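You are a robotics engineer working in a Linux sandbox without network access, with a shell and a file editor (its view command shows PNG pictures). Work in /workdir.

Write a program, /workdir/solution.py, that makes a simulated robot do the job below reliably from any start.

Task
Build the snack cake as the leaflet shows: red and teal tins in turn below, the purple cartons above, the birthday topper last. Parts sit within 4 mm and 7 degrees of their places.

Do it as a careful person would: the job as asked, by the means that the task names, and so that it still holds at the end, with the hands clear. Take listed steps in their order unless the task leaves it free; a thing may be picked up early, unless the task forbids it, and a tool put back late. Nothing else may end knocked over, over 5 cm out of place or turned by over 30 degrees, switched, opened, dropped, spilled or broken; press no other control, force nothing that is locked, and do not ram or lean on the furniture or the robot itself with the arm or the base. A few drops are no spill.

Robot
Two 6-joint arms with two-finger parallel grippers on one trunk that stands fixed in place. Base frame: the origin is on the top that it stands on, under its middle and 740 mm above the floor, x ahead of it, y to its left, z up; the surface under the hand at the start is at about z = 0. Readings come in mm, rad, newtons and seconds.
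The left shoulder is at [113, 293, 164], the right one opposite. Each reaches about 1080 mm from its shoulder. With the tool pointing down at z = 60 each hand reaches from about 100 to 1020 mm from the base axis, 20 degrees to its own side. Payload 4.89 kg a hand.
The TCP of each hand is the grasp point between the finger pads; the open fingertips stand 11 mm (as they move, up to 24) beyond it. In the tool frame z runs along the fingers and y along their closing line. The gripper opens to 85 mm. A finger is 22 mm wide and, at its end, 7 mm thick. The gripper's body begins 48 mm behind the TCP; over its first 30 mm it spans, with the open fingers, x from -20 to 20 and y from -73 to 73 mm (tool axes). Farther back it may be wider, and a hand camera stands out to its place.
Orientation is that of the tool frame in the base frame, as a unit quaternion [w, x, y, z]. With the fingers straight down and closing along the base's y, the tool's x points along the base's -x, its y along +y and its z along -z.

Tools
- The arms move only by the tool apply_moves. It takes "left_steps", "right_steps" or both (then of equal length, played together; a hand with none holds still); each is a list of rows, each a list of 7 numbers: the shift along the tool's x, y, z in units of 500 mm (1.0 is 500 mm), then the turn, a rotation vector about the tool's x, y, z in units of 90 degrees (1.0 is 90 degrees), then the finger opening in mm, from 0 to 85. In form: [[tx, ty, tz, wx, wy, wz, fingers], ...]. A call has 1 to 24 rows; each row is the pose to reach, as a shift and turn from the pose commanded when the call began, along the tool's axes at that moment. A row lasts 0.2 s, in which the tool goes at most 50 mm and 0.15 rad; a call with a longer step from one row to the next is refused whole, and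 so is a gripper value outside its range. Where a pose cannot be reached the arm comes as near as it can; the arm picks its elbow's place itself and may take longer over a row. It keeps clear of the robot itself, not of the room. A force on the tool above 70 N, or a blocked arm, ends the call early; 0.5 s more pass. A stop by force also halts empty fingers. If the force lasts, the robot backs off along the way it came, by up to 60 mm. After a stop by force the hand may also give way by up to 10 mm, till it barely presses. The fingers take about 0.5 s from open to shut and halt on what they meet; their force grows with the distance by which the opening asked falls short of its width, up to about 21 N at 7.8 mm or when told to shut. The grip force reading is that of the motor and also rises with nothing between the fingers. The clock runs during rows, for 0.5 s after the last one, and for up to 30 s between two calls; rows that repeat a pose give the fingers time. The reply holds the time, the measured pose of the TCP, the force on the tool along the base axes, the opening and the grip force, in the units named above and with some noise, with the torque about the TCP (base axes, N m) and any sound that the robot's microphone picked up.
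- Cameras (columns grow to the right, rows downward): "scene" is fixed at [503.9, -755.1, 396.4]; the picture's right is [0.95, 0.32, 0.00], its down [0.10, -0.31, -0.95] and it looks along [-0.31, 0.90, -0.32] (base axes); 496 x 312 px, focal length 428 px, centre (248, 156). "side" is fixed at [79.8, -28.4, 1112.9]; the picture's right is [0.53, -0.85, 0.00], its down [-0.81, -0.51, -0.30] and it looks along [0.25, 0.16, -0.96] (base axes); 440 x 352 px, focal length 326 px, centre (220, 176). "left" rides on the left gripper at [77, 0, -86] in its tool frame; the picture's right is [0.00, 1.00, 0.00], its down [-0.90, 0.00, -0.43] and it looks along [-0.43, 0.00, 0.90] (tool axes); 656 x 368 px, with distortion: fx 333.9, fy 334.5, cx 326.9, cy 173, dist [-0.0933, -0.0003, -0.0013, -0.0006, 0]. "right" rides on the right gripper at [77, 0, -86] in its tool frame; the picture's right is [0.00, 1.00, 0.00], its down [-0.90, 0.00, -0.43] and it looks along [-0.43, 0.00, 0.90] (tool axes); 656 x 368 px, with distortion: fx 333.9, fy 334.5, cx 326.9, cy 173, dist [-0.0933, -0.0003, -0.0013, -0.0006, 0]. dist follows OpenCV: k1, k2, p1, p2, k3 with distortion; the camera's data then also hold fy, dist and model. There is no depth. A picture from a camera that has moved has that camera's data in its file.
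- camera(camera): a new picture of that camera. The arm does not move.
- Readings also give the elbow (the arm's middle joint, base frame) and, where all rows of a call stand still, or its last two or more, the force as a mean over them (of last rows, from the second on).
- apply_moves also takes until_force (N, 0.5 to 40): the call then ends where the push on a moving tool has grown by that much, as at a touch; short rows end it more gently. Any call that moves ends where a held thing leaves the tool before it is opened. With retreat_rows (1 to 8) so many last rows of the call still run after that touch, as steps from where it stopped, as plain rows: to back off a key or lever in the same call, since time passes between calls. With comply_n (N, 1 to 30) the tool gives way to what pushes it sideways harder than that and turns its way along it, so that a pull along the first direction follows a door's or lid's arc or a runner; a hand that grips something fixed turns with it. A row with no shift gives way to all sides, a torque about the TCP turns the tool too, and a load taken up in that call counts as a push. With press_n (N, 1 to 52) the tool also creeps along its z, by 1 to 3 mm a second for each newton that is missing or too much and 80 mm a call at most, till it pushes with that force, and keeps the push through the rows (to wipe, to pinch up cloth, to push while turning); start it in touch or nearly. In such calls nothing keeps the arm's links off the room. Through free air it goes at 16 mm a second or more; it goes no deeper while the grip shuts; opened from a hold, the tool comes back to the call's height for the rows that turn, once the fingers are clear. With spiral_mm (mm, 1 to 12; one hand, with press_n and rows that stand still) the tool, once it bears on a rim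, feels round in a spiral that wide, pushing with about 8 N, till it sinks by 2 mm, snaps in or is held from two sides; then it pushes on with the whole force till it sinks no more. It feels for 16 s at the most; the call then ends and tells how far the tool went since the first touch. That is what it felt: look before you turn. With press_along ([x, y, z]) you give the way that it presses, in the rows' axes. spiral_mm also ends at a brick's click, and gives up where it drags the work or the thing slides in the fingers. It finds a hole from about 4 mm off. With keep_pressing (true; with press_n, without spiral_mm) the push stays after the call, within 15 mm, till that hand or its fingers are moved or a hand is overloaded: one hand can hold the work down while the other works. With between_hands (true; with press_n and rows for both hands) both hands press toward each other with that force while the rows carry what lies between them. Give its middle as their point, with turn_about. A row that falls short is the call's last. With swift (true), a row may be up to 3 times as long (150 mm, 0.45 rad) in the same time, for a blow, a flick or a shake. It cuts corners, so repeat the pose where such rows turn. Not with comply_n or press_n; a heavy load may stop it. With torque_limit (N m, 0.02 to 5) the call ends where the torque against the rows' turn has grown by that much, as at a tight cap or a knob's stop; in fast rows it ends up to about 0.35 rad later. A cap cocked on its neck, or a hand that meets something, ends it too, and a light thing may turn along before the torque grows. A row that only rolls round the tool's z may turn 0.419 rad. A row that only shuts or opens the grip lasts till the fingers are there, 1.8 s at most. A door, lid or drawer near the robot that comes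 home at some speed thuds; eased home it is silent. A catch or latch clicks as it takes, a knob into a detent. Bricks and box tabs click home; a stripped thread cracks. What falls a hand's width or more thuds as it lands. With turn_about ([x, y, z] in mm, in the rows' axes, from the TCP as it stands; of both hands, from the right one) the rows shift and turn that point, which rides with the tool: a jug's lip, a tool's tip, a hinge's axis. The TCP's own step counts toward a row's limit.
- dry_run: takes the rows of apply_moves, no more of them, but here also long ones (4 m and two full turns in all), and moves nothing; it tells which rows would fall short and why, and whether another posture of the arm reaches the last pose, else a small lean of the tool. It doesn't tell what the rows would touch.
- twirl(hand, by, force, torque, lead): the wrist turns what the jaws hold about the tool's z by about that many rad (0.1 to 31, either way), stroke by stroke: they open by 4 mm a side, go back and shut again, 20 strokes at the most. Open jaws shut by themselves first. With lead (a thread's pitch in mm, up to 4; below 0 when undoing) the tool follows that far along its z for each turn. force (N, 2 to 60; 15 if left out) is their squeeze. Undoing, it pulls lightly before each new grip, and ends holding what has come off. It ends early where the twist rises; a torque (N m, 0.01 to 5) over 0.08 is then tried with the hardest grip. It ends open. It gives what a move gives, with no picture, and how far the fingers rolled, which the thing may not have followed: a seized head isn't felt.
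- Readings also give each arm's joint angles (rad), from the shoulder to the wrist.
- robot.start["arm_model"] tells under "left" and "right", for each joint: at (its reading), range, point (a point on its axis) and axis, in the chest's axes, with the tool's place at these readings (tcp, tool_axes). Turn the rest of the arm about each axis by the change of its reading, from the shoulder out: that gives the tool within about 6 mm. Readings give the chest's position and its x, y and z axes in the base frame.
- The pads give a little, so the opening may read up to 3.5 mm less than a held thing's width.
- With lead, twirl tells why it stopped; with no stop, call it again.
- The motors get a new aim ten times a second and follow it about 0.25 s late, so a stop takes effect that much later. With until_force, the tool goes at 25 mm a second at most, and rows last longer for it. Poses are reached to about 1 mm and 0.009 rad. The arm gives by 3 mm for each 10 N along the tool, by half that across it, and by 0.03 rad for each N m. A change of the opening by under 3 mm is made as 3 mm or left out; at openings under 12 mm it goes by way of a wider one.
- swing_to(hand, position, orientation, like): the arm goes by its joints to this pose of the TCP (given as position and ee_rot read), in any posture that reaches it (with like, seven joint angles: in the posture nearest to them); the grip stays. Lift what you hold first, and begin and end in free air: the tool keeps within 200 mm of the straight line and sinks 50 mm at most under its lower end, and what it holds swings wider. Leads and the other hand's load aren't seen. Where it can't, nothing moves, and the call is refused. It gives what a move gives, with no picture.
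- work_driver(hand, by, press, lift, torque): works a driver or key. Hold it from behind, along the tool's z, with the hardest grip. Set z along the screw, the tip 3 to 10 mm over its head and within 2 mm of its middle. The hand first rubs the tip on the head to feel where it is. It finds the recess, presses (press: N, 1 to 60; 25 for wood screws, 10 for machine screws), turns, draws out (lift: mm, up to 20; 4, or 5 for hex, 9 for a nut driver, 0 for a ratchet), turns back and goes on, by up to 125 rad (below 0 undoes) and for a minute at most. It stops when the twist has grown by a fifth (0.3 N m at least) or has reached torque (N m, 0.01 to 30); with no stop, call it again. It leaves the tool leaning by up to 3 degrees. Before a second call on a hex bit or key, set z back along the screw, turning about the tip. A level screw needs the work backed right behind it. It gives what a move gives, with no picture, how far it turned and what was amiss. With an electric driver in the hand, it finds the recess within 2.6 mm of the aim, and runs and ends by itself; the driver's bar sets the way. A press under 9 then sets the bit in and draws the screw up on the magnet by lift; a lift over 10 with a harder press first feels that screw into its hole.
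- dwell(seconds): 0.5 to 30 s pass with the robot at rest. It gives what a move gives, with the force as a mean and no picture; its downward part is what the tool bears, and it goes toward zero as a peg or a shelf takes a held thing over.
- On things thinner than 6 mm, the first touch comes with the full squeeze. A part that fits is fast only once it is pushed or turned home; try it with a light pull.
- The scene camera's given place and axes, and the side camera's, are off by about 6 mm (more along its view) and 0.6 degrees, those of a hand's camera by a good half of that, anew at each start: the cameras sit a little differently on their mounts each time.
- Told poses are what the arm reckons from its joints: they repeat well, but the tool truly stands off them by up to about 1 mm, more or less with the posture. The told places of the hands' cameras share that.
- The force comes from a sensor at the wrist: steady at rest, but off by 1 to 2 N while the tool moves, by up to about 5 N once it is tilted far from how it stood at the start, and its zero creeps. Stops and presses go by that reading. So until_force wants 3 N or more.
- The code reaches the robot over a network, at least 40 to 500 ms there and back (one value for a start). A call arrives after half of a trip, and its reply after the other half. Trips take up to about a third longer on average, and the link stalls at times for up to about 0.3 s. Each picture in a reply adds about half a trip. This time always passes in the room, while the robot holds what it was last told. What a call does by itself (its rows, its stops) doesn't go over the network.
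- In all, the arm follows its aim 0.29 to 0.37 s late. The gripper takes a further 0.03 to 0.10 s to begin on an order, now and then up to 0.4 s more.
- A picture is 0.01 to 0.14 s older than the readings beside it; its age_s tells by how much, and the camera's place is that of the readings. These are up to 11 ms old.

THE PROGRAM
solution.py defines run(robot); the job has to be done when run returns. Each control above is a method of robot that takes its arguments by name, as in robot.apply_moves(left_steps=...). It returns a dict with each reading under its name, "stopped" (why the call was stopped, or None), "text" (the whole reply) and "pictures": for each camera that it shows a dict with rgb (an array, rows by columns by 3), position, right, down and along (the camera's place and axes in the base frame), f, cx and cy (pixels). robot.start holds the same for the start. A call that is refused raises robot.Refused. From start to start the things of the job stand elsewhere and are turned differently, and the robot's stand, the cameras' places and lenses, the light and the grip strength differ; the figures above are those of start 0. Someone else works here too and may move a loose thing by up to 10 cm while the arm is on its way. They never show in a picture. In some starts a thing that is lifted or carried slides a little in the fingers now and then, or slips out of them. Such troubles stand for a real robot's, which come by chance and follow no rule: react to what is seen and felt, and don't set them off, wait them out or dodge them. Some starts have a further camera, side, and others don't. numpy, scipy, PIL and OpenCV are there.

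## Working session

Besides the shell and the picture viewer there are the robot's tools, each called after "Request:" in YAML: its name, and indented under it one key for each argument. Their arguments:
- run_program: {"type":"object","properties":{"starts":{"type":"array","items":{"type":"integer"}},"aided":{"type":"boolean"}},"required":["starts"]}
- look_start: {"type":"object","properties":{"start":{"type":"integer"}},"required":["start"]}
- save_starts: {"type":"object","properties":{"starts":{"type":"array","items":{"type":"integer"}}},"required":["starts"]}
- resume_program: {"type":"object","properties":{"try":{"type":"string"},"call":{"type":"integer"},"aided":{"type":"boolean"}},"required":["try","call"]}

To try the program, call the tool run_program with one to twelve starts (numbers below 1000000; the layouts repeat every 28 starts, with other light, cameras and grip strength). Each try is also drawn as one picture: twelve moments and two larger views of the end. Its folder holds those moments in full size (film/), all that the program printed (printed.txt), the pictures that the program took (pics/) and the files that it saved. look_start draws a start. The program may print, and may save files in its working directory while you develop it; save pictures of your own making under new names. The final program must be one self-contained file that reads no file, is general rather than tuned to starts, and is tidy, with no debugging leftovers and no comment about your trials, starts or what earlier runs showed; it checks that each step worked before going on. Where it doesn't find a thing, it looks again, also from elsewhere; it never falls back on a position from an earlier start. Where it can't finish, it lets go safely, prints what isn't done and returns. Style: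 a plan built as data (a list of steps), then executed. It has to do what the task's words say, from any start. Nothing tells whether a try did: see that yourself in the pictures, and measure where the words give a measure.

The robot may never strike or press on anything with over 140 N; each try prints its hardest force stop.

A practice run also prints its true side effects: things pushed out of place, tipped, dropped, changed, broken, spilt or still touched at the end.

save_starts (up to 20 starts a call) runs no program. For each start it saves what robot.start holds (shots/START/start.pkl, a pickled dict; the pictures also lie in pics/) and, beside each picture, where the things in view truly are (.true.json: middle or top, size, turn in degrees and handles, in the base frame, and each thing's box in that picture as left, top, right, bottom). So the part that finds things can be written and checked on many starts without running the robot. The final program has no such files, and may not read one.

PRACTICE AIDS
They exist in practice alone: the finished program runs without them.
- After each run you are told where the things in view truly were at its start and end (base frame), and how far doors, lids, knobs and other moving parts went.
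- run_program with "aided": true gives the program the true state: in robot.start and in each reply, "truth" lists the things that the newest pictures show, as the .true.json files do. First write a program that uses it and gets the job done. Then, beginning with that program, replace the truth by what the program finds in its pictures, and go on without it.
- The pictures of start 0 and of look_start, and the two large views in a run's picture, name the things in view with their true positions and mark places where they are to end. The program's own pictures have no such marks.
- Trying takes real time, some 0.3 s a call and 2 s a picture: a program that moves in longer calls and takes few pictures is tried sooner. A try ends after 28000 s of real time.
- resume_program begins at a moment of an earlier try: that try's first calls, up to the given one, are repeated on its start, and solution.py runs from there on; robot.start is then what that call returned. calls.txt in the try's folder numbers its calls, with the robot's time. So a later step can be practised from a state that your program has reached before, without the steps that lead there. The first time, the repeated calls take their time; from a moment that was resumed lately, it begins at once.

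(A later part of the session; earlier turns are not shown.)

```bash
cd /workdir; cat src/47_track.py src/50_arm.py
```

```text
# ---------------------------------------------------------------- following a part in the fingers

IN_HAND = np.array([3, 0.4, 5, 0.006, 0.1, 0.01])
SLIDES = np.array([(x, 0, z, 0, turn, 0) for x in np.arange(-7.5, 8, 1.5) for z in range(-16, 17, 2)
                   for turn in np.arange(-0.28, 0.3, 0.04)])
COARSE, FINE = 2.6, 1.1


def relief(view, blur):
    """The pattern of a picture, freed from light and shade."""
    free = view.free.astype(np.float32)
    image = cv2.transform(np.log(view.rgb + np.float32(12)), CHANNELS) * free[..., None]
    fine, coarse = (cv2.GaussianBlur(image, (0, 0), size)
                    / (cv2.GaussianBlur(free, (0, 0), size)[..., None] + 1e-3) for size in (blur, 2.5 * blur))
    return np.tanh(12 * (fine - coarse)) * free[..., None]


def sampled(image, pixels):
    """Values of an image between its pixels, for rows of places."""
    return cv2.remap(image, pixels.astype(np.float32), None, cv2.INTER_LINEAR)


def agreement(values, pattern):
    return (values * pattern).sum((1, 2)) / np.sqrt((values ** 2).sum((1, 2)) * (pattern ** 2).sum() + 1)


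def in_sight(eye, points, scene):
    """Which points have no thing of the scene before or close beside them."""
    solids = [replace(s, half=s.half + 1.5) for thing in scene for s in thing.solids("hull")]
    far = norm(points - eye, axis=1)
    return cast(eye, (points - eye) / far[:, None], solids)[0] > far


class Portrait:
    """How a part looked as it was gripped; by this its slides in the fingers are measured."""

    def __init__(self, view, thing, scene):
        x, y = np.mgrid[-1:1:0.004, -0.5:0.6:0.004].reshape(2, -1)
        rays = np.c_[x, y, np.ones(len(x))] @ view.pose[:3, :3].T
        rays /= norm(rays, axis=1, keepdims=True)
        depth = cast(view.eye, rays, thing.solids("looks"))[0]
        points = view.eye + (rays * depth[:, None])[depth < np.inf]
        points = points[in_sight(view.eye, points, scene) & (view.lookup(view.free, view.pixels(points)) > 0)]
        points = points[::len(points) // 30000 + 1]
        self.patterns = {blur: sampled(relief(view, blur), view.pixels(points)[None])[0]
                         for blur in (COARSE, FINE)}
        vivid = np.argsort(-norm(self.patterns[FINE], axis=1))[:np.clip(len(points) // 2, 600, 3000)]
        self.points = carried(inverse(thing.pose), points[vivid])
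        self.patterns = {blur: pattern[vivid] for blur, pattern in self.patterns.items()}

    def match(self, view, grip, scene):
        """The part's pose in the tool's frame now, and from 0 to 1 how well the picture agrees."""
        seen = in_sight(view.eye, carried(view.tool @ grip, self.points), scene)
        if seen.sum() < 150:
            return grip, 0.0
        points = carried(grip, self.points[seen])
        images = {blur: relief(view, blur) for blur in self.patterns}
        patterns = {blur: pattern[seen] for blur, pattern in self.patterns.items()}

        def shown(blur, moves, few=slice(None)):
            turns = Rotation.from_rotvec(moves[:, 3:]).as_matrix().transpose(0, 2, 1)
            moved = carried(view.tool, points[few] @ turns + moves[:, None, :3])
            return sampled(images[blur], view.pixels(moved))

        def refined(move):
            probes = np.vstack([np.zeros(6), np.diag([0.2, 0.2, 0.3, 0.003, 0.003, 0.006])])
            for blur in (COARSE,) * 5 * bool(move.any()) + (FINE,) * 6:
                here, *near = shown(blur, move + probes).reshape(7, -1)
                rows, misfit = (near - here).T * IN_HAND / probes.sum(0), patterns[blur].ravel() - here
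                weight = 0.5 / (1 + (misfit / 0.3) ** 2)
                move = move + IN_HAND * np.linalg.solve(rows.T * weight @ rows + np.eye(6),
                                                        rows.T @ (weight * misfit) - move / IN_HAND)
            return move

        few = slice(None, None, len(points) // 500 + 1)
        votes = agreement(shown(COARSE, SLIDES, few), patterns[COARSE][few])
        still = np.zeros(6)
        moves = np.array([still, *map(refined, (still, *SLIDES[np.argsort(-votes)[:3]]))])
        scores = agreement(shown(FINE, moves), patterns[FINE])
        best = np.argmin((1.05 - scores) * (1 + 0.25 * np.minimum(norm(moves / IN_HAND, axis=1), 1) ** 0.5))
        return nudged(pose(), moves[best]) @ grip, float(scores[best])
# ---------------------------------------------------------------- moving the arms

ROOM_FROM, ROOM_TO = np.array([-480, -720, -99]), np.array([672, 1100, 690])
TRAVEL_ROOM, SNUG_ROOM = 14.0, 2.0
LIMB_ROOM, SELF_ROOM = np.array([2.0, 4, 10, 10]), 12.0
FIRM_SQUEEZE, SOFT_SQUEEZE, SPARE_OPENING = 8.0, 3.0, 14.0
FELT, LIGHT_GRIP, STRONG_HAND, RECOGNISED = 0.45, 1.9, 27.0, 0.27
CARRYING_PACE = 24.0
JOINT_WEIGHTS = np.array([50, 40, 30, 20, 20, 8])
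AIM_GRAIN = np.array([0.6, 0.6, 0.6, 0.005, 0.005, 0.005])


class Trouble(Exception):
    """Something did not go as it should; the message says what."""


def nearest(solids, centres, radii, cap=40.0):
    """Distance, up to cap, of spheres (n, m, 3) with radii (m) from the nearest solid."""
    points, radii = centres.reshape(-1, 3), np.tile(radii, len(centres))
    gaps = np.full(len(points), cap)
    for solid in solids:
        extent = abs(solid.frame[:3, :3]) @ solid.half + cap
        near = np.flatnonzero(abs(points[:, 2] - solid.frame[2, 3]) < extent[2] + radii)
        near = near[(abs(points[near, :2] - solid.frame[:2, 3]) - extent[:2]).max(1) < radii[near]]
        gaps[near] = np.minimum(gaps[near], solid.distance(points[near]) - radii[near])
    return gaps.reshape(centres.shape[:2])


def stretch(start, goal):
    """Close-set postures on the joints' straight way from start to goal."""
    return np.linspace(start, goal, int(abs(goal - start) @ JOINT_WEIGHTS) + 2)


def rod(a, b, radius):
    x, y, z = b - a
    turn = Rotation.from_euler("ZY", (math.atan2(y, x), math.atan2(math.hypot(x, y), z)))
    return drum(2 * radius, -radius, norm(b - a) + radius, at=pose(a, turn.as_matrix()))


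class Arm:
    """One arm with its hand and camera. While it carries load, grip is the load's pose in it."""

    def __init__(self, cell, side):
        self.cell, self.side = cell, side
        self.linkage = Linkage(cell.reading["arm_model"][side], cell.reading["chest position"])
        self.camera, self.views, self.misses = Camera(), [], []
        self.aim, self.opening, self.span = self.pose, WIDE_OPEN, WIDE_OPEN
        self.load = self.grip = self.portrait = self.strength = None
        self.tracked = False

    def read(self, name):
        return np.array(self.cell.reading[f"{self.side}_{name}"], float)

    @property
    def pose(self):
        turn = Rotation.from_quat(np.roll(self.read("ee_rot"), -1))
        return pose(self.read("position"), turn.as_matrix())

    @property
    def joints(self):
        return np.delete(self.read("joint angles"), 2)

    @property
    def gap(self):
        return float(np.clip(self.read("finger_gap"), 0, WIDE_OPEN))

    @property
    def other(self):
        return next(arm for arm in self.cell.arms if arm.side != self.side)

    def solids(self, q):
        tools, rods = self.linkage.layout(q)
        return ([rod(*ends, radius + SELF_ROOM) for ends, radius in zip(rods[0], ROD_RADII)]
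                + [box(190, 180, -150, 35, at=tools[0] @ pose((20, 0, 0)))])

    def beads(self, q, gap, cargo=None):
        """Centres (n, m, 3), radii and limbs of spheres that cover the arm, its hand and cargo."""
        tools, rods = self.linkage.layout(q)
        centres, radii, limb = rod_beads(rods)
        hand = hand_beads(gap)
        if cargo is not None:
            hand = np.vstack([hand, np.c_[cargo, np.zeros(len(cargo))]])
        placed = hand[:, :3] @ tools[:, :3, :3].transpose(0, 2, 1) + tools[:, None, :3, 3]
        return np.hstack([centres, placed]), np.r_[radii, hand[:, 3]], np.r_[limb, [HAND] * len(hand)]

    def room(self, q, gap=None, cargo=None, ignore=None, alone=False, floor=0.0):
        """For each posture: the room between the hand, with its cargo points, and the things.

        It is negative where the arm would come too near anything else, or can't get there.
        With alone, the other arm is taken to have made way.
        """
        result, real = np.full(len(q), -99.0), ~np.isnan(q).any(1)
        if not real.any():
            return result
        rods = self.linkage.layout(q[real])[1]
        centres, radii, limb = self.beads(q[real], self.span if gap is None else gap, cargo)
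        things = [solid for thing in self.cell.things if thing not in (ignore, self.load)
                  for solid in thing.solids("hull")]
        gaps = np.minimum(nearest(things, centres, radii),
                          centres[..., 2] - radii - floor * (limb == HAND))
        spare = [gaps[:, limb < HAND] - LIMB_ROOM[limb[limb < HAND]],
                 np.minimum(centres - ROOM_FROM, ROOM_TO - centres).min(2) - radii]
        other = self.other.linkage.foot + ([] if alone else self.other.solids(self.other.joints))
        for body, far in ((self.cell.fixtures + other, limb >= UPPER), (self.linkage.foot, limb >= WRIST)):
            spare.append(nearest(body, centres[:, far], radii[far]) - SELF_ROOM)
        for k in np.flatnonzero(ROD_LIMBS < WRIST):
            far = limb >= max(ROD_LIMBS[k] + 2, WRIST)
            apart = rod_distance(centres[:, far], rods[:, k, 0], rods[:, k, 1])
            spare.append(apart - radii[far] - ROD_RADII[k] - SELF_ROOM)
        spare = np.hstack(spare).min(1)
        result[real] = np.where(spare < 0, spare, gaps[:, limb == HAND].min(1))
        return result

    def cargo(self):
        if self.load is None:
            return None
        return carried(self.grip, np.vstack([s.skin() for s in self.load.kind.hull]))

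    def travel_room(self, q):
        """The room for travelling, which is done above anything that may stand on the table."""
        return self.room(q, cargo=self.cargo(), floor=self.cell.clutter_height())

    def advance(self, start, goal):
        """The postures on the joints' straight way from start to goal, as far as it is free."""
        q = stretch(start, goal)
        room = self.travel_room(q)
        escape = room[0] - 1 + np.arange(len(q)) if room[0] < 0 else np.inf
        blocked = room < np.minimum(TRAVEL_ROOM, escape)
        blocked |= np.isnan(self.linkage.joints(self.linkage.layout(q)[0])).any(1)
        return q[:blocked.argmax()] if blocked.any() else q

    def joins(self, start, goal):
        way = self.advance(start, goal)
        return len(way) > 0 and np.allclose(way[-1], goal)

    def detour(self, starts, goals):
        """Postures that lead from one of starts to one of goals, by two growing random trees."""
        rng, trees = np.random.default_rng(0), ([[q] for q in starts], [[q] for q in goals])

        def grow(tree, target):
            path = min(tree, key=lambda p: abs(p[-1] - target) @ JOINT_WEIGHTS)
            way = self.advance(path[-1], target)
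            if len(way) > 1:
                tree.append(path + [way[-1] if np.allclose(way[-1], target) else way[len(way) // 2]])
                return tree[-1]
            return path

        for k in range(300):
            target = starts[-1] + rng.random(6) * (goals[-1] - starts[-1]) + rng.normal(0, 0.4, 6)
            one = grow(trees[k % 2], target)
            two = grow(trees[1 - k % 2], one[-1])
            if np.allclose(one[-1], two[-1]):
                path = (one + two[-2::-1])[::-1 if k % 2 else 1]
                for index in range(len(path) - 2, 0, -1):
                    if self.joins(path[index - 1], path[index + 1]):
                        del path[index]
                return path
        raise Trouble(f"the {self.side} arm has no free way")

    def exits(self, start):
        """Postures on a straight way up from a pose, from which the hand can travel."""
        out = (start[:3, 3] - self.linkage.shoulder) * (1, 1, 0)
        for way in (UP, -start[:3, 2], UP + 0.25 * out / norm(out), UP + 0.6 * out / norm(out)):
            q = self.linkage.joints([shifted(start, far * way) for far in range(0, 330, 10)])
            room = self.room(q, cargo=None if way is UP else self.cargo())
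            passable = np.cumprod((room >= np.minimum(SNUG_ROOM, room[0] - 1 + np.arange(len(q))))
                                  & (room > -99)) > 0
            free = q[passable & (self.travel_room(q) >= TRAVEL_ROOM)]
            if len(free):
                return free
        return q[:1] if -99 < room[0] < 0 else q[:0]

    def shut_pans(self, things):
        """The turns of the shoulder at which it would brush one of the things."""
        q = np.tile(self.joints, (120, 1))
        q[:, 0] = np.linspace(*self.linkage.limits[0], len(q))
        centres, radii, limb = rod_beads(self.linkage.layout(q)[1])
        solids, low = [solid for thing in things for solid in thing.solids("hull")], limb == SHOULDER
        return q[nearest(solids, centres[:, low], radii[low]).min(1) < LIMB_ROOM[SHOULDER], 0]

    def free_pans(self):
        """The range through which the shoulder can turn."""
        shut, now = self.shut_pans(self.cell.things), self.joints[0]
        return max(shut[shut < now - 0.06], default=-9), min(shut[shut > now + 0.06], default=9)

    def route(self, start, goal):
        """Legs between two poses: straight out, across by the joints, and straight in."""
        starts, goals = self.exits(start), self.exits(goal)
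        if not (len(starts) and len(goals)) or self.room(self.linkage.joints(goal))[0] < -1:
            raise Trouble(f"the {self.side} arm can't reach")
        heights = [self.linkage.layout(q)[0][:, 2, 3] for q in (starts, goals)]
        for height in (0, max(heights[0][0], heights[1][0]), 220, 270, 320, 360):
            path = [q[abs(z - height).argmin()] for q, z in zip((starts, goals), heights)]
            if self.joins(*path):
                break
        else:
            path = self.detour(starts[::3], goals[::3])
        legs = [list(self.linkage.layout(stretch(a, b))[0]) for a, b in zip(path, path[1:])]
        return [between(start, legs[0][0]), *legs, between(legs[-1][-1], goal)]

    def rows(self, poses, opening):
        steps = np.array([change(pose(), inverse(self.aim) @ T) for T in poses])
        rows = np.c_[steps[:, :3] / 500, steps[:, 3:] / (np.pi / 2), [max(opening, 0)] * len(steps)]
        return {self.side + "_steps": rows.tolist()}

    def rehearse(self, legs, opening):
        """Whether the robot's own check lets the arm pass along the legs."""
        poses = [leg[len(leg) * k // 3 - 1] for leg in legs if len(leg) > 2 for k in (1, 2, 3)]
        try:
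            verdict = self.cell.robot.dry_run(**self.rows(poses[:24], opening))["text"]
        except self.cell.robot.Refused:
            log("noway refused")
            return True
        if "fall short" in verdict: log("noway dry", len(poses), verdict[:200])
        return "fall short" not in verdict

    def play(self, poses, **options):
        """Runs one row for each pose; returns why the call was stopped, if it was."""
        try:
            self.cell.reading = self.cell.robot.apply_moves(**self.rows(poses, self.opening), **options)
        except self.cell.robot.Refused as refusal:
            raise Trouble(f"a move was refused: {refusal}") from refusal
        stopped = self.cell.reading["stopped"]
        self.aim = self.pose if stopped or "press_n" in options else poses[-1]
        return stopped

    def follow(self, legs, pace=42.0, **options):
        """Goes along legs of close-set poses, coming to rest at the end of each.

        Returns whether it got to the end; only with until_force it may stop before.
        """
        rows, last, pace = [], self.aim, min(pace, CARRYING_PACE) if self.load else pace
        for leg in legs:
            if len(leg) < 2 or abs(change(leg[0], leg[-1]) * (1, 1, 1, 99, 99, 99)).max() < 0.01:
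                continue
            for here, ahead in zip(leg, leg[1:]):
                step = change(last, ahead)
                if norm(step[:3]) > pace or norm(step[3:]) > min(pace / 80, 0.14):
                    rows, last = rows + [here], here
            rows, last = rows + [leg[-1]] * 3, leg[-1]
        for k in range(0, len(rows), 21):
            stopped = self.play(rows[k:k + 21], **options)
            if stopped and "until_force" in options:
                log("  stop", k, stopped[:90])
                return False
            if stopped:
                raise Trouble(f"the {self.side} arm was stopped: {stopped}")
        off = change(self.pose, self.aim)
        self.aim = nudged(self.pose, np.clip(off, -AIM_GRAIN, AIM_GRAIN))
        if norm(off[:3]) > 4 or norm(off[3:]) > 0.04:
            self.misses.append(last)
            raise Trouble(f"the {self.side} arm fell short")
        return True

    def go(self, goal):
        self.follow(self.route(self.aim, goal))

    def open_among(self, poses):
        return np.reshape(poses, (-1, 4, 4))[self.travel_room(self.linkage.joints(poses)) >= TRAVEL_ROOM]

    def go_to_any(self, goals):
        """Goes to the first of the poses that is free and has a free way, if there is one."""
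        for goal in self.open_among(goals)[:4]:
            try:
                legs = self.route(self.aim, goal)
            except Trouble:
                continue
            return self.follow(legs)
        return False

    def perches(self):
        """Postures to wait in, with the hand high above the table."""
        low, high = np.clip(self.free_pans(), -2.3, 1.2)
        return np.array([(pan, lift, bend, lift + bend, np.pi / 2, 0)
                         for pan in np.linspace(low + 0.08, high - 0.08, 11)
                         for lift, bend in ((0, 1.65), (-0.3, 1.9), (-0.55, 2.05))])

    def retire(self):
        """Goes to the nearest perch that is well away from all things."""
        q = self.perches()
        q = q[self.travel_room(q) > 2 * TRAVEL_ROOM]
        self.go_to_any(self.linkage.layout(q[np.argsort(abs(q - self.joints) @ JOINT_WEIGHTS)])[0])

    def make_way(self, poses):
        """Goes aside from where the other arm will be at these tool poses, if it can."""
        busy = self.other.linkage.joints(poses)
        busy = busy[~np.isnan(busy).any(1)]
        passing = (busy + np.vstack([self.other.joints, busy])[:-1]) / 2
        centres, radii, _ = self.other.beads(np.vstack([busy, passing]), WIDE_OPEN)
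        q = self.perches()
        q = np.vstack([self.joints, q[self.travel_room(q) >= TRAVEL_ROOM]])
        apart = np.array([nearest(self.solids(posture), centres, radii, 110) for posture in q])
        cost = norm(110 - apart.min(1), axis=1) + abs(q - q[0]) @ JOINT_WEIGHTS
        cost[apart[:, :len(busy)].min((1, 2), initial=99) < SELF_ROOM] = np.inf
        better = np.argsort(cost)[:(cost < cost[0]).sum()]
        return self.go_to_any(self.linkage.layout(q)[0][better]) or cost[0] < np.inf

    def glide(self, goals, pace=25.0, **options):
        """Goes straight from each pose to the next."""
        legs = [between(a, b, min(8.0, pace / 3)) for a, b in zip([self.aim, *goals], goals)]
        return self.follow(legs, pace, **options)

    def withdraw(self):
        """Lifts the hand from among the things."""
        for q in self.exits(self.aim)[:1]:
            self.glide(self.linkage.layout(q)[0], 42)

    def fingers(self, opening):
        self.opening = opening
        self.play([self.aim] * 2)
        self.span = self.gap

    def gauge(self):
        """Shuts the empty fingers to learn how hard they grip."""
        self.fingers(0)
        self.strength = float(self.read("grasp_force"))
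        self.fingers(WIDE_OPEN)

    def close_on(self, width, soft):
        """Grips what is between the fingers.

        They creep up on a soft thing. A weak hand then squeezes; a strong one would crush it so.
        """
        if soft:
            strong, under = self.strength > STRONG_HAND, 1.0
            for attempt in range(10):
                self.fingers(width - under)
                force = self.read("grasp_force")
                log("  touch", under, self.gap, force)
                if force > (LIGHT_GRIP - attempt / 12 if strong else FELT):
                    break
                under += 0.25 if force < FELT else 0.08
                self.fingers(width + 4)
            if not strong and self.holds():
                self.fingers(self.opening - SOFT_SQUEEZE)
        else:
            self.fingers(width - FIRM_SQUEEZE)
        log("  gap", self.gap, self.read("grasp_force"))
        if not self.holds() or abs(self.gap + 1 - width) > 3.5:
            raise Trouble("the fingers did not close on it")

    def holds(self):
        return self.read("grasp_force") > FELT and self.gap > max(self.span - 2.5, 2)

    def let_go(self):
        self.load = None
        self.fingers(min(self.gap + SPARE_OPENING, WIDE_OPEN))

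    def outlook(self):
        """A view with nothing but the fingers in it, to judge where to look from."""
        picture = self.cell.robot.start["pictures"][self.side]
        return View(picture, self.camera, self.gap, np.zeros((0, 4)))

    def look(self):
        """Takes a picture with this hand's camera, and measures in it how the load is held."""
        beads = []
        for arm in self.cell.arms:
            centres, radii, limb = arm.beads(arm.joints, arm.gap)
            beads.append(np.c_[centres[0], radii + 8][(limb < HAND) | (arm is not self)])
        picture = self.cell.robot.camera(camera=self.side)["pictures"][self.side]
        self.views.append(View(picture, self.camera, self.gap, np.vstack(beads)))
        if self.load:
            grip, score = self.portrait.match(self.views[-1], self.grip, self.cell.besides(self.load))
            log("  load", score, change(self.grip, grip), self.read("grasp_force"))
            self.tracked = score > RECOGNISED
            self.grip = grip if self.tracked else self.grip
            self.load.pose = self.views[-1].tool @ self.grip
        return self.views[-1]
```

```bash
cd /workdir; cat src/60_grips.py src/70_cell.py src/80_plan.py
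```

```text
# ---------------------------------------------------------------- choosing grips

@dataclass
class Grasp:
    """A way to take a thing: tool is the tool's pose in the thing's frame."""
    cost: float
    arm: Arm
    thing: Thing
    tool: np.ndarray
    width: float
    seat: np.ndarray = None


def alike(kind):
    """The turns about its z that leave a kind looking the same."""
    return [pose(turn=spin("z", a)) for a in range(0, 360, int(kind.period) or 15)]


def holds(kind, tilt):
    """(cost, tool pose in the thing's frame, width) of the holds with this tilt, either way."""
    for (turn, width, height, aside), lean_by, back in itertools.product(
            kind.holds, {tilt, -tilt}, (0, 5, 10)):
        tool = pose((aside, 0, height), spin("z", turn) @ TOOL_DOWN @ spin("y", lean_by))
        tool = tool @ pose((0, 0, PAD_LENGTH / 2 - fingertip(width) - back))
        yield (tilt + 3 * abs(lean_by - kind.tilt)) / 15 + back / 5 + abs(aside) / 2, tool, width


def strain(arm, tools, width, thing, pans):
    """How awkward it is to stand at each tool pose and to work the fingers there."""
    tools = np.array(tools)
    q = arm.linkage.joints(tools)
    q[(q[:, 0] < pans[0]) | (q[:, 0] > pans[1])] = np.nan
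    room = arm.room(q, width + SPARE_OPENING, alone=True)
    left = room >= SNUG_ROOM
    room[left] = np.minimum(room[left], arm.room(q[left], width, ignore=thing, alone=True))
    cost = 12 / np.maximum(room, 1) + (q[:, 5] / 2.2) ** 4 + (q[:, 2] - 1.8) ** 2
    cost += np.maximum(-tools[:, 1, 3] * np.sign(arm.linkage.shoulder[1]), 0) / 150
    cost += 8 * (norm((tools[:, :3, 3] - arm.other.linkage.shoulder)[:, :2], axis=1) < 280)
    for miss in arm.misses:
        cost += 20 * (norm((tools - miss)[:, :3] * (1, 1, 1, 0.02), axis=(1, 2)) < 0.8)
    return np.where(room >= SNUG_ROOM, cost, np.inf)


def grasps(arms, thing, seat):
    """The ways for one of the arms to take a thing and to set it on seat, the best first."""
    kind, found = thing.kind, []
    turns, pans = alike(kind), {arm: arm.free_pans() for arm in arms}
    swing = np.array([[abs(wrapped(heading(seat @ b) - heading(thing.pose @ a))) for b in turns]
                      for a in turns])
    swing = swing / 180 + 20 * kind.faced * (swing > 90)
    for tilt in range(0, 90, 15):
        for (cost, tool, width), arm in itertools.product(holds(kind, tilt), arms):
            taking = strain(arm, [thing.pose @ t @ tool for t in turns], width, thing, pans[arm])
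            if taking.min() == np.inf:
                continue
            setting = strain(arm, [seat @ t @ tool for t in turns], width, thing, pans[arm])
            total = cost + taking[:, None] + setting + swing
            a, b = np.unravel_index(total.argmin(), total.shape)
            if total[a, b] < np.inf:
                found.append(Grasp(total[a, b], arm, thing, turns[a] @ tool, width,
                                   seat @ turns[b] @ inverse(turns[a])))
        found.sort(key=lambda grasp: grasp.cost)
        while found and found[0].cost < 3 + min(cost for cost, _, _ in holds(kind, tilt + 15)):
            yield found.pop(0)
    yield from found
# ---------------------------------------------------------------- looking at the table

STAND = Kind("mast foot", MAST_FOOT, MAST_FOOT, None, 360)
UNSEEN = Kind("unseen", [], [box(240, 1700, 0, 285, at=pose((580, 200, 0)))], None, 360)
CLUTTER_HEIGHT = 102.0


class Cell:
    """The robot, and what it knows of the things on the table.

    lost lists the things that have to be found: their kind, and where they last were if known.
    """

    def __init__(self, robot, kinds):
        self.robot, self.reading = robot, robot.start
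        self.things, self.lost = [Thing(STAND, pose())], [Thing(kind, None) for kind in kinds]
        self.fixtures = [MAST] + [drum(100, -50, 50, at=pose(picture["position"]))
                                  for name, picture in robot.start["pictures"].items()
                                  if name not in ("left", "right")]
        self.arms = [Arm(self, side) for side in ("left", "right")]
        self.random = np.random.default_rng(0)

    def all(self, kind):
        return [thing for thing in self.things if thing.kind is kind]

    def besides(self, thing):
        return [other for other in self.things if other is not thing]

    def nearest_arm(self, point):
        return min(self.arms, key=lambda arm: norm(arm.linkage.shoulder - point))

    def clutter_height(self):
        """How high a thing may stand where none is known to be."""
        tops = [solid.skin(50)[:, 2].max() for thing in self.lost if thing.pose is not None
                and thing.kind is not LEAFLET for solid in thing.solids("hull")]
        return max([CLUTTER_HEIGHT, *tops])

    def lose(self, thing):
        self.things.remove(thing)
        self.lost.append(thing)

    def detect(self, views, fallen):
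        """Finds lost things in the views, the large ones first."""
        absent = []
        for thing in sorted(self.lost, key=lambda t: -t.kind.tell.half.max()):
            found = thing.kind not in absent and find(thing.kind, views, self.things, fallen)
            if not found:
                absent.append(thing.kind)
                continue
            thing.pose = found.pose
            self.lost.remove(thing)
            self.things.append(thing)
            if thing.kind is TOPPER and lean(thing.pose) < 20:
                self.things = [other for other in self.things if other.kind is not HOLDER]
                self.things.append(Thing(HOLDER, shifted(thing.pose, -TOPPER.foot * UP)))

    def scout(self, spots, interest):
        """Takes the picture that shows most of the interesting spots; lowers their interest."""
        offers = []
        for arm in self.arms:
            low, high = np.clip(arm.free_pans(), *np.clip(arm.linkage.limits[0], -1.6, 1.1))
            q = self.random.uniform((low, -0.8, 1.2, -0.7, 1.05, -2.4), (high, 0.4, 2.3, 0.7, 2.1, 2.4), (500, 6))
            q[:, 3] += q[:, 1] + q[:, 2]
            outlook = arm.outlook()
            for goal in arm.open_among(arm.linkage.layout(q)[0])[:120]:
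                shown = outlook.imagined(goal).clarity(spots)
                travel = abs(arm.linkage.joints(goal)[0] - arm.joints) @ JOINT_WEIGHTS
                offers.append((shown @ interest / (1200 * bool(arm.load) + 400 + travel), arm, goal, shown))
        for _, arm, goal, shown in sorted(offers, key=lambda offer: -offer[0])[:12]:
            try:
                legs = arm.route(arm.aim, goal)
            except Trouble:
                continue
            arm.follow(legs)
            view = arm.look()
            interest *= 1 - 0.7 * view.clarity(spots) - 0.2 * shown
            return view
        raise Trouble("there is no place to look from")

    def survey(self):
        """The first look round. The shoulders stay put, as a thing may stand in their way."""
        unseen, spots = Thing(UNSEEN, pose()), table_grid(25)
        limits = [arm.linkage.limits.copy() for arm in self.arms]
        self.things.append(unseen)
        for arm in self.arms:
            arm.linkage.limits[0] = arm.joints[0] + (-0.03, 0.03)
        hands = np.mean([arm.aim[:3, 3] for arm in self.arms], 0) * (0.5, 1, 0)
        interest = np.exp(-(norm((spots - hands) * (1.5, 1, 0), axis=1) / 700) ** 2)
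        views = []
        for count in (8, 3, 3):
            views += [self.scout(spots, interest) for _ in range(count)]
            for arm in self.arms:
                arm.camera.balance(arm.views or [arm.look()])
            self.things.remove(unseen)
            self.detect(views, False)
            self.things.append(unseen)
            if not self.lost:
                break
        if self.all(LEAFLET):
            self.things.remove(unseen)
        for arm, saved in zip(self.arms, limits):
            arm.linkage.limits = saved

    def search(self):
        """Looks for the lost things, first where they last were and then all over the table."""
        spots, views = table_grid(25), []
        interest = np.full(len(spots), 0.01)
        for thing in self.lost:
            if thing.pose is not None:
                interest += 1 / (1 + (norm((spots - thing.pose[:3, 3])[:, :2], axis=1) / 130) ** 4)
        for count in (1, 1, 2, 3, 4, 4):
            views += [self.scout(spots, interest) for _ in range(count)]
            for view in views[-count:]:
                self.review(view)
            self.detect(views[-8:], True)
            if not self.lost:
                return
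        raise Trouble("can't find the " + " or the ".join(thing.kind.name for thing in self.lost))

    def measure(self, thing, view, slack=ON_TABLE, reach=14):
        """Sets a standing thing's pose right, if a view shows it well enough."""
        holders = [holder for holder in self.all(HOLDER) if thing.kind is TOPPER
                   and norm(holder.pose[:3, 3] - thing.pose[:3, 3]) < 10]
        trial = Thing(TOPPER_IN_HOLDER if holders else thing.kind, thing.pose)
        scene = [other for other in self.besides(thing) if other not in holders]
        share, count = fit([trial], [view], scene, slack, reach=reach)
        log("  see", thing.kind.name, (share, count), change(thing.pose, trial.pose))
        if share < 0.5 * min(reach / 10, 1) or count < 30:
            return False
        for holder in holders:
            holder.pose = shifted(trial.pose, -TOPPER.foot * UP)
        thing.pose = trial.pose
        return True

    def review(self, view, near=None):
        """Notes which parts have left their places, and measures those near a point anew."""
        for thing in list(self.things):
            if not thing.kind.holds or any(thing is arm.load for arm in self.arms):
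                continue
            if near is not None and norm((thing.pose[:3, 3] - near)[:2]) < 150 and self.measure(thing, view):
                continue
            if is_gone(thing, view, self.things):
                log("gone", thing.kind.name, thing.pose[:3, 3])
                self.lose(thing)

    def vantage(self, arm, thing, near):
        """A picture of a thing from a pose above near that shows much of it."""
        offsets = itertools.product((0, -50, 50, 110), (0, -60, 60, -120, 120), (0, 40, 90, 130))
        ahead = spin("z", heading(near @ pose(turn=spin("z", 90))) - 90)
        goals, merits = arm.open_among([shifted(near, ahead @ by) for by in offsets]), []
        outlook = arm.outlook()
        for goal in goals:
            if arm.load:
                arm.load.pose = goal @ arm.grip
            points = outlook.imagined(goal).edges(thing, self.things)[0]
            merits.append(math.log(len(points) + 1) - norm(change(near, goal)[:3]) / 150)
        if not arm.go_to_any(goals[np.argsort(merits)[::-1]]):
            raise Trouble(f"the {arm.side} arm has no place to look from")
        return arm.look()

    def calibrate(self, arm):
        """Learns how a camera sits on its hand, by turning the hand over a large part."""
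        large = [t for t in self.things if t.kind.tell in (BOARD.tell, MIDDLE_TIER.tell)]
        target = min(large, key=lambda t: abs(norm(t.pose[:3, 3] - arm.linkage.shoulder) - 520))
        x, y, _ = target.pose[:3, 3] - arm.linkage.shoulder
        above = target.pose[:3, 3] + 145 * UP
        goals = [pose(above + rise * UP, spin("z", math.degrees(math.atan2(y, x)) + turn) @ TOOL_DOWN)
                 for turn, rise in ((0, 110), (-115, 0), (0, 0), (115, 0))]
        arm.other.make_way(goals)
        views = []
        for goal in goals:
            if arm.go_to_any([shifted(goal, rise * UP) for rise in (0, 40, 80)]):
                views.append(arm.look())
        for reach in (8, 5):
            score = fit(large + self.all(TOP_TIER), views + arm.views[:4], self.things, ON_TABLE / 2,
                        reach=reach, mount_slack=MOUNT_SLACK)
        log("mount", arm.side, len(views), score, np.round(change(pose(), arm.camera.mount) * (1, 1, 1, 1e3, 1e3, 1e3), 1))
# ---------------------------------------------------------------- the plan

@dataclass(eq=False)
class Step:
    """Set a part on its base. Steps of one stage may come in any order.

    seat: its pose in the base's frame; depth: how far it goes in;
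    tip: by how many degrees it is tipped to find its socket, if it is too soft to feel for it;
    play: by how many degrees it can be turned in its seat;
    part: once it sits, the part in the board's frame.
    """
    stage: int
    kind: Kind
    base: Kind
    seat: np.ndarray
    depth: float
    tip: float = 0.0
    play: float = 0.0
    part: Thing = None


def make_plan():
    return [
        Step(1, PILLAR, BOARD, pose(16 * UP), depth=22),
        *(Step(2, TEAL_TIN if k % 2 else RED_TIN, BOARD, around(68, angle, 16), depth=10.5, tip=12)
          for k, angle in enumerate(TIN_ANGLES)),
        Step(3, MIDDLE_TIER, PILLAR, pose(89.7 * UP), depth=14, play=1.5),
        *(Step(4, CARTON, MIDDLE_TIER, around(50, angle, 6) @ around(0, 90), depth=10, tip=10)
          for angle in CARTON_ANGLES),
        Step(5, TOP_TIER, MIDDLE_TIER, pose(69.6 * UP), depth=13, play=1.5),
        Step(6, TOPPER, TOP_TIER, pose(20 * UP), depth=24, play=10),
    ]
```

```bash
cd /workdir; cat src/90_build.py; cat dev/x_aid.py; cat build.sh; cat dev/sum.py; cat dev/rep.py; cat dev/ed.py
```

```text
# ---------------------------------------------------------------- building

GRIPPED = np.array([1, 1, 0.1, 0, 0, 0.05])
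IN_SOCKET = np.array([0.8, 0.8, 0.5, 0.003, 0.003, 0.02])
ON_CAKE = np.array([3, 3, 2, 0.03, 0.03, 0.05])
CAKE_SLACK = np.array([3, 3, 1, 0, 0, 0.04])
TOUCH, SEATED, SIDE_REACH, MAX_SETBACKS = 6.0, 3.5, 0.6, 20


class Builder:
    def __init__(self, robot, plan):
        self.cell = Cell(robot, [LEAFLET, BOARD] + [step.kind for step in plan])
        self.plan, self.parts, self.cake = plan, [Thing(BOARD, pose())], self.cell.lost[1]
        self.set_aside, self.prepared = [], False

    def base(self, step):
        return next(part for part in self.parts if part.kind is step.base)

    def seat(self, step):
        """Where a step's part belongs; as far as its play allows, square with the board."""
        base = self.base(step).pose
        return self.cake.pose @ base @ step.seat @ around(0, -np.clip(heading(base), -step.play, step.play))

    def prepare(self):
        cell = self.cell
        for arm in cell.arms:
            arm.gauge()
        log("strength", [arm.strength for arm in cell.arms])
        if not any(arm.views for arm in cell.arms):
            cell.survey()
        if cell.lost:
            cell.search()
        for arm in cell.arms:
            cell.calibrate(arm)
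        if self.cake.pose[1, 0] > 0:
            self.cake.pose = self.cake.pose @ pose(turn=spin("z", 180))
        self.prepared = True

    # -- choosing

    def first_workable(self, things, seat, rise):
        """The best grasp that brings one of the things to a seat, or None.

        A thing that a shoulder could get in the way of is preferred.
        """
        shoulder = self.cell.nearest_arm(self.cake.pose[:3, 3]).linkage.shoulder

        def rank(grasp):
            x, y, _ = (grasp.thing.pose[:3, 3] - shoulder) * np.sign(shoulder)
            return grasp.cost - 6 * max(math.atan2(y, x), 0)

        offers = heapq.merge(*(grasps(self.cell.arms, thing, seat) for thing in things), key=rank)
        return next((grasp for grasp in itertools.islice(offers, 16) if self.has_way(grasp, rise)), None)

    def has_way(self, grasp, rise):
        arm, thing = grasp.arm, grasp.thing
        taking, setting = thing.pose @ grasp.tool, grasp.seat @ grasp.tool
        upper = carried(grasp.seat, (thing.kind.holds[0][2] - 8) * UP[None])
        if not in_sight((setting @ CAMERA)[:3, 3], upper, [self.cake]).all():
            return False
        if not arm.other.make_way([taking, setting]):
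            log("noway", thing.kind.name, arm.side, 180 - lean(grasp.tool), "other")
            return False
        trial = copy.copy(arm)
        try:
            trial.span = grasp.width + SPARE_OPENING
            legs = trial.route(arm.aim, taking)
            trial.span = grasp.width
            trial.load, trial.grip = thing, inverse(grasp.tool)
            legs += trial.route(taking, shifted(setting, rise * UP))
        except Trouble as trouble:
            log("noway", thing.kind.name, arm.side, 180 - lean(grasp.tool), trouble)
            return False
        return arm.rehearse(legs, grasp.width + SPARE_OPENING)

    def free_spots(self, thing):
        """Upright poses on open table, out of the shoulders' way, for putting a thing aside."""
        cell, spots = self.cell, table_grid(30)
        solids = [s for other in cell.things if other is not thing for s in other.solids("hull")]
        room = nearest(solids, spots[:, None] + 20 * UP, np.zeros(1), 200)[:, 0] - thing.kind.tell.half[0]
        reach = np.array([norm(spots - arm.linkage.shoulder * (1, 1, 0), axis=1) for arm in cell.arms])
        known = [t.pose[1, 3] for t in cell.things + [thing] if t.kind.holds or t is self.cake]
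        usable = ((room > 25) & (reach.min(0) > 260) & (spots[:, 0] > 120) & (spots[:, 0] < 520)
                  & (spots[:, 1] > min(*known, -300)) & (spots[:, 1] < max(*known, 300)))
        merit = np.minimum(room, 80) - 0.2 * np.maximum(reach.max(0) - 650, 0) - 0.02 * reach.max(0)
        chosen = []
        for k in np.flatnonzero(usable)[np.argsort(-merit[usable])]:
            if all(norm(spots[k] - spot) > 90 for spot in [*chosen, thing.pose[:3, 3]]):
                chosen.append(spots[k])
        return [pose(spot) for spot in chosen[:4]]

    def hindrances(self, step):
        """Parts whose moving might open a way to do a step."""
        cell, wanted = self.cell, self.cell.all(step.kind)

        def feasible():
            return any(next(grasps(cell.arms, thing, self.seat(step)), None) for thing in wanted)

        hubs = [thing.pose[:3, 3] for thing in wanted] + [arm.linkage.shoulder for arm in cell.arms]
        others = [thing for thing in cell.things if thing.kind.holds and thing not in wanted]
        others.sort(key=lambda thing: norm(hubs - thing.pose[:3, 3], axis=1).min())
        for thing in () if feasible() else others:
            cell.things.remove(thing)
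            helps = feasible()
            cell.things.append(thing)
            if helps:
                yield thing
        yield from wanted

    def stranded(self):
        """Parts that a shoulder could not turn to any more, with the lower storey in its way."""
        if any(step.part for step in self.plan):
            return []
        storey = assembly([Thing(step.kind, step.seat) for step in self.plan if step.base is BOARD])
        arm = self.cell.nearest_arm(self.cake.pose[:3, 3])
        limit = max(arm.shut_pans([Thing(storey, self.cake.pose)]), default=-9) - SIDE_REACH
        return [thing for thing in self.cell.things if thing.kind.holds and thing.kind is not PILLAR
                and arm.linkage.facing(thing.pose[:3, 3]) < limit]

    def aside(self, things):
        """A grasp that puts one of the things on a free spot, or None."""
        for thing in things:
            for spot in self.free_spots(thing) if thing.kind is not TOPPER and thing not in self.set_aside else ():
                grasp = self.first_workable([thing], spot, 25)
                if grasp:
                    return grasp
        return None

    def choose(self, steps):
        """A step and a grasp for it; failing that, no step and a grasp that puts a part aside."""
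        grasp = self.aside(self.stranded())
        if grasp:
            return None, grasp
        shoulder = self.cell.nearest_arm(self.cake.pose[:3, 3]).linkage.shoulder
        steps = sorted(steps, key=lambda step: -norm(self.seat(step)[:3, 3] - shoulder))
        for step in steps:
            grasp = self.first_workable(self.cell.all(step.kind), self.seat(step), step.depth + 8)
            if grasp:
                return step, grasp
        grasp = self.aside(self.hindrances(steps[0]))
        if grasp:
            return None, grasp
        raise Trouble(f"no arm can bring the {steps[0].kind.name} to its place")

    # -- taking

    def take(self, grasp):
        arm, thing, cell = grasp.arm, grasp.thing, self.cell
        arm.withdraw()
        arm.fingers(grasp.width + SPARE_OPENING)
        view = cell.vantage(arm, thing, thing.pose @ grasp.tool @ pose(-70 * UP))
        cell.review(view, thing.pose[:3, 3])
        if cell.lost:
            raise Trouble("a part has been moved")
        tool = thing.pose @ grasp.tool
        legs = arm.route(arm.aim, tool)
        arm.follow(legs[:-1])
        if not arm.follow(legs[-1:], 12, until_force=6):
            raise Trouble("the hand met something on its way down")
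        cell.review(arm.look(), thing.pose[:3, 3])
        if thing in cell.lost or norm(change(tool, thing.pose @ grasp.tool)[:3]) > 4:
            raise Trouble("the part is not between the fingers")
        arm.close_on(grasp.width, thing.kind.soft)
        view = arm.look()
        across = carried(inverse(view.tool), (thing.pose @ grasp.tool)[:3, 3])[1]
        thing.pose = shifted(thing.pose, -across * view.tool[:3, 1])
        cell.measure(thing, view, GRIPPED, reach=5)
        log("  gripped", thing.pose[:3, 3], heading(thing.pose))
        arm.load, arm.grip = thing, inverse(view.tool) @ thing.pose
        arm.portrait = Portrait(view, thing, cell.besides(thing))

    # -- setting down

    def check_cake(self, step, view):
        """Measures where the cake stands, and then the step's base on it."""
        cake, base, before = self.cake, self.base(step), self.cake.pose
        share, count = fit([cake], [view], self.cell.things, CAKE_SLACK)
        log("  cake", (share, count), change(before, cake.pose))
        if count < 40 or share < 0.4:
            cake.pose = before
        if count > 100 and share < 0.25:
            self.cell.lose(cake)
            raise Trouble("the cake has been moved")
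        if base.kind is not BOARD:
            rest = Thing(assembly([part for part in self.parts if part is not base]), cake.pose)
            trial = Thing(base.kind, cake.pose @ base.pose)
            scene = [rest] + [thing for thing in self.cell.things if thing is not cake]
            share, count = fit([trial], [view], scene, IN_SOCKET, reach=5)
            log("  base", (share, count), change(cake.pose @ base.pose, trial.pose))
            if count > 40 and share > 0.5:
                base.pose = inverse(cake.pose) @ trial.pose
                cake.kind = assembly(self.parts)

    def take_aim(self, arm, step, view):
        if not arm.tracked:
            raise Trouble(f"the {step.kind.name} has slipped")
        self.check_cake(step, view)

    def tipped_ways(self, arm, step, seat):
        """Tool poses that bring a tipped load into its seat; the roomiest ways first.

        It dips its lowest corner into the socket, leans it on the wall and rights itself.
        """
        foot, rim, cargo = step.kind.hull[0], step.depth, arm.cargo()
        if foot.round:
            sides = [spin("z", angle)[:, 0] for angle in range(0, 360, 45)]
        else:
            sides = [np.array([x, y, 0]) for x in (-1, 1) for y in (-1, 1)]
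        stages = ((-2.5, rim + 4.5, 1), (-2.5, rim - 1.5, 1), (1.3, rim - 2.5, 1), (1, rim - 4, 0), (0, -1.5, 0))
        ways = [[seat @ pose(side * (foot.half + out) + height * UP,
                             Rotation.from_rotvec(share * step.tip * np.cross(UP, side), True).as_matrix())
                 @ pose(-side * foot.half) @ inverse(arm.grip) for out, height, share in stages]
                for side in sides]
        top = cargo[carried(inverse(arm.grip), cargo)[:, 2] > 30]
        rooms = np.array([arm.room(arm.linkage.joints(way[:3]), cargo=top).min() for way in ways])
        return [ways[k] for k in np.argsort(-rooms)[:max((rooms > 1).sum(), 1)]]

    def lower(self, arm, step, seat, attempt):
        """Brings the load from just above its seat down into it."""
        if step.tip:
            ways = self.tipped_ways(arm, step, seat)
            arm.glide(ways[attempt % len(ways)], 3, until_force=TOUCH)
            return
        seat = shifted(seat, (0, 0, 3, -3)[attempt] * arm.aim[:3, 0] * (1, 1, 0))
        way = [shifted(seat, height * UP) @ inverse(arm.grip) for height in (step.depth + 4, -2.5)]
        arm.glide(way, 3, until_force=TOUCH)
        if (arm.pose @ arm.grip)[2, 3] - seat[2, 3] > SEATED and arm.holds():
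            down = [float(x) for x in arm.aim[:3, :3].T @ -UP]
            stopped = arm.play([arm.aim] * 3, press_n=TOUCH, spiral_mm=4, press_along=down)
            log("  spiral", change(seat, arm.pose @ arm.grip), stopped)

    def insert(self, step, grasp):
        arm, cell, thing = grasp.arm, self.cell, grasp.thing
        turn = around(0, heading(inverse(self.seat(step)) @ grasp.seat))
        if step.kind.period:
            turn = min(alike(step.kind), key=lambda t: abs(wrapped(heading(t) - heading(turn))))

        def tool(offset):
            return self.seat(step) @ turn @ offset @ inverse(arm.grip)

        for attempt in range(4):
            self.take_aim(arm, step, cell.vantage(arm, self.cake, tool(pose((step.depth + 18) * UP))))
            arm.go(tool(pose((step.depth + 8) * UP)))
            self.take_aim(arm, step, arm.look())
            self.lower(arm, step, self.seat(step) @ turn, attempt)
            arm.look()
            off = change(self.seat(step) @ turn, thing.pose)
            log("  in", off, arm.read("force"))
            if arm.tracked and off[2] < SEATED and lean(thing.pose) < 5:
                break
            arm.glide([shifted(arm.aim, (step.depth + 12) * UP)], 8)
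        else:
            raise Trouble(f"the {step.kind.name} does not go into its place")
        arm.let_go()
        thing.pose = seat = self.seat(step) @ turn
        view = cell.vantage(arm, thing, arm.aim @ pose(-60 * UP))
        share, count = fit([thing], [view], cell.things, ON_CAKE)
        mouth = pose(step.depth * UP)
        off = change(seat @ mouth, thing.pose @ mouth)
        log("  placed", (share, count), off)
        if count > 30 and share < 0.25:
            cell.lose(thing)
            raise Trouble(f"the {step.kind.name} did not stay in its place")
        if norm(off[:3]) > 4.5 or norm(off[3:5]) > 0.11:
            raise Trouble(f"the {step.kind.name} does not sit right")
        step.part = Thing(step.kind, inverse(self.cake.pose) @ self.seat(step))
        self.parts.append(step.part)
        cell.things.remove(thing)
        self.cake.kind = assembly(self.parts)

    def put_down(self, arm, seat):
        """Stands the load on the table."""
        thing, cell = arm.load, self.cell
        cell.vantage(arm, Thing(BOARD, seat), shifted(seat, 60 * UP) @ inverse(arm.grip))
        arm.go(shifted(seat, 25 * UP) @ inverse(arm.grip))
        arm.look()
        arm.glide([shifted(seat, -2 * UP) @ inverse(arm.grip)], 4, until_force=4)
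        arm.look()
        log("  down", change(seat, thing.pose))
        arm.let_go()
        thing.pose = seat
        cell.review(cell.vantage(arm, thing, arm.aim @ pose(-60 * UP)), seat[:3, 3])

    def feel(self, arm):
        """Notes if a load has fallen out of a hand, and opens fingers that have nothing to hold."""
        if arm.load and not arm.holds():
            arm.load.pose = arm.pose @ arm.grip
            self.cell.lose(arm.load)
            arm.let_go()
        elif not arm.load and arm.holds():
            arm.let_go()

    def unload(self, arm):
        """Stands a part that a hand still holds on the table."""
        seats = [spot @ around(0, heading(arm.pose @ arm.grip) + turn) @ pose(arm.load.kind.foot * UP)
                 for spot in self.free_spots(arm.load) for turn in (0, 45, -45, 90, -90, 180)]
        tools = [seat @ inverse(arm.grip) for seat in seats]
        costs = strain(arm, tools, arm.gap, None, arm.free_pans())
        if not len(seats) or costs.min() == np.inf:
            raise Trouble("there is no place to put the part down")
        arm.other.make_way([tools[costs.argmin()]])
        self.put_down(arm, seats[costs.argmin()])

    # -- the whole job

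    def open_steps(self):
        todo = [step for step in self.plan if not step.part]
        return [step for step in todo if step.stage == todo[0].stage]

    def recover(self):
        """After a setback: finds what is lost, and frees the hands."""
        for arm in self.cell.arms:
            self.feel(arm)
        if self.cell.lost:
            self.cell.search()
        for arm in self.cell.arms:
            if arm.load:
                self.unload(arm)

    def advance(self):
        """Does the next step, or what has to be done to make it possible."""
        cell = self.cell
        if not self.prepared:
            self.prepare()
        self.recover()
        step, grasp = self.choose(self.open_steps())
        log("==", grasp.thing.kind.name, bool(step), grasp.arm.side, grasp.cost, 180 - lean(grasp.tool), cell.reading["clock"])
        self.take(grasp)
        if step:
            self.insert(step, grasp)
            self.set_aside.clear()
        else:
            self.put_down(grasp.arm, grasp.seat)
            self.set_aside.append(grasp.thing)
        return bool(step)

    def leave(self, arm):
        """Frees a hand and takes it clear of the work."""
        for _ in range(3):
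            try:
                self.feel(arm)
                if arm.load:
                    self.unload(arm)
                return arm.retire()
            except Trouble as trouble:
                print(f"While leaving: {trouble}.")

    def build(self):
        setbacks = 0
        while self.open_steps() and setbacks < MAX_SETBACKS:
            try:
                setbacks += not self.advance()
            except Trouble as trouble:
                log("TROUBLE", trouble)
                print(f"Setback: {trouble}.")
                setbacks += 1
        for arm in self.cell.arms:
            self.leave(arm)
        missing = [step.kind.name for step in self.plan if not step.part]
        print("Not in place: " + ", ".join(missing) + "." if missing else "The cake is built.")
        log("END", missing, self.cell.reading["clock"])


def run(robot):
    Builder(robot, make_plan()).build()
import pickle, traceback, time
np.set_printoptions(precision=2,suppress=True,linewidth=170)
def log(*a):
    def f(x):
        if isinstance(x,np.ndarray) and x.shape==(6,): return '['+' '.join('%.1f'%v for v in np.r_[x[:3],np.degrees(x[3:])])+']'
        if isinstance(x,tuple): return '/'.join(f(y) for y in x)
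        return '%.2f'%x if isinstance(x,float) else str(x)
    LOG.append(' '.join(map(f,a)))
LOG=[];TRUTH={};VIEWS=[]
NAMES={'round cake board':BOARD,'square pillar':PILLAR,'red wafer roll tin':RED_TIN,'teal wafer roll tin':TEAL_TIN,'middle tier':MIDDLE_TIER,'plum drop carton':CARTON,'top tier':TOP_TIER,'birthday topper':TOPPER,'topper holder':HOLDER,'leaflet':LEAFLET}
class Spy:
    def __init__(s,r): s.r=r;s.start=r.start;s.Refused=r.Refused;s.note(r.start)
    def note(s,x):
        for t in x.get('truth') or []:
            if not any(n==t['name'] and norm(np.subtract(c,t['centre']))<15 for n,c in TRUTH): TRUTH[t['name'],tuple(t['centre'])]=t
        return x
    def __getattr__(s,n): return lambda **k:s.note(getattr(s.r,n)(**k))
def _detect(self):
    for t in TRUTH.values():
        k=NAMES.get(t['name'])
        if k is None: continue
        T=pose((*t['centre'][:2],5 if k is TOPPER else 0),spin('z',t.get('yaw',0)))
        if k is LEAFLET: T=T@pose(turn=spin('z',90))@pose((-96.5,0,0))
        if k is BOARD and T[1,0]>0: T=T@pose(turn=spin('z',180))
        self.things.append(Thing(k,T))
    log('survey',len(TRUTH),self.reading['clock'])
    pickle.dump(list(TRUTH.values()),open('truth.pkl','wb'))
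if 'detect' not in vars(Cell): Cell.detect=_detect
_look=Arm.look
def _look2(self):
    v=_look(self);VIEWS.append(dict(side=self.side,told=v.told,rgb=v.rgb,free=np.packbits(v.free),focal=v.focal,centre=v.centre,dist=v.dist,mount=v.camera.mount,gain=v.camera.gain,things=[(t.kind.name,t.pose,t is self.load) for t in self.cell.things]));LOG.append(f'#{len(VIEWS)-1}');return v
Arm.look=_look2
_run=run
def _alarm(*a): raise KeyboardInterrupt('watchdog')
def run(robot):
    import signal
    try: signal.signal(signal.SIGALRM,_alarm);signal.alarm(9000)
    except Exception as e: LOG.append('no watchdog '+str(e))
    try: _run(Spy(robot))
    except BaseException: LOG.append(traceback.format_exc()[-900:]);print(LOG[-1][-200:])
    finally:
        open('log.txt','w').write('\n'.join(LOG).replace('\n#',' #')+'\n');pickle.dump(VIEWS,open('views.pkl','wb'))
MAX_SETBACKS=7
#!/bin/bash
# usage: build.sh [extra dev file]; joins src/*.py (and the extra file) into solution.py
cd /workdir
python - "$@" <<'P'
import glob,sys
parts=[open(f).read().strip('\n') for f in sorted(glob.glob('src/[0-9]*.py'))+sys.argv[1:]]
open('solution.py','w').write('\n\n\n'.join(parts)+'\n')
P
python -m py_compile solution.py && wc -l solution.py
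import sys,glob,re
for d in sorted(sum((glob.glob(f'/workdir/runs/{int(a):03d}_*') if a.isdigit() else ['/workdir/runs/'+a] for a in sys.argv[1:]),[])):
    try: L=open(d+'/log.txt').read().split('\n')
    except OSError: print(d,'no log');continue
    o=[d.split('/')[-1]]
    for l in L:
        n=re.findall(r'#(\d+)',l);l=re.sub(r' ?#\d+','',l);w=l.split()
        if not w: continue
        if w[0]=='strength': o.append(l[9:])
        elif w[0]=='==': o.append(f"| {w[1][:3]}{w[2][:2] if w[1]=='top' else ''}{'' if w[-5]=='True' else '>'}{w[-4][0].upper()}{float(w[-2]):.0f}".replace('L0','L').replace('R0','R'))
        elif w[0]=='noway' and w[1] in('dry','refused'): o.append('(dry'+''.join(re.findall(r'short: row ([\d, ]+)',l))[:12].strip()+'/'+''.join(w[2:3])+')')
        elif w[0]=='TROUBLE': o.append('['+l[8:70]+f' @{last}]')
        elif w[0]=='in':
            v=[float(x) for x in re.search(r'\[(.*?)\]',l)[1].split()]
            if v[2]>2 or max(map(abs,v[3:5]))>3: o.append(f'miss({v[2]:.0f},{max(map(abs,v[3:5])):.0f}d@{last})')
        elif w[0]=='load':
            v=[float(x) for x in re.search(r'\[(.*?)\]',l)[1].split()]
            if float(w[1])<.4 or max(map(abs,v))>2.5: o.append(f'~{w[1]}({v[0]:.0f},{v[1]:.0f},{v[2]:.0f},{max(map(abs,v[3:])):.0f}d)')
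        elif w[0] in('PROBE','gone','Traceback','END') or 'Error' in w[0]: o.append('\n'*(w[0]=='PROBE')+l[:150])
        if n: last=n[-1]
    print(*o)
from t_plan import *
def setarm(c,a,T):
    q=a.linkage.joints(T)[0];r=c.robot
    r.r={**r.r,a.side+'_position':T[:3,3],a.side+'_ee_rot':np.roll(Rotation.from_matrix(T[:3,:3]).as_quat(),1),a.side+'_joint angles':np.insert(q,2,0)};c.reading=r.r;a.aim=T
def scene(run,k,done):
    "builder in the state of view k with the given plan steps done"
    V=views_of('/workdir/runs/'+run);B=builder(int(run.split('start')[1])%28);c=B.cell;c.things=list(V[k].things);B.cake=next(t for t in c.things if t.kind is BOARD)
    for i in done:
        s=B.plan[i];s.part=Thing(s.kind,inverse(B.cake.pose)@B.seat(s));B.parts.append(s.part)
    B.cake.kind=assembly(B.parts);B.prepared=True
    for a in c.arms: setarm(c,a,next(v for v in V[k::-1] if v.side==a.side).tool)
    return B,V
def sub(f,a,b,n=1):
    f='/workdir/src/'+f if '/' not in f else f
    s=open(f).read();assert s.count(a)>=1,(f,a);open(f,'w').write(s.replace(a,b,n))
```

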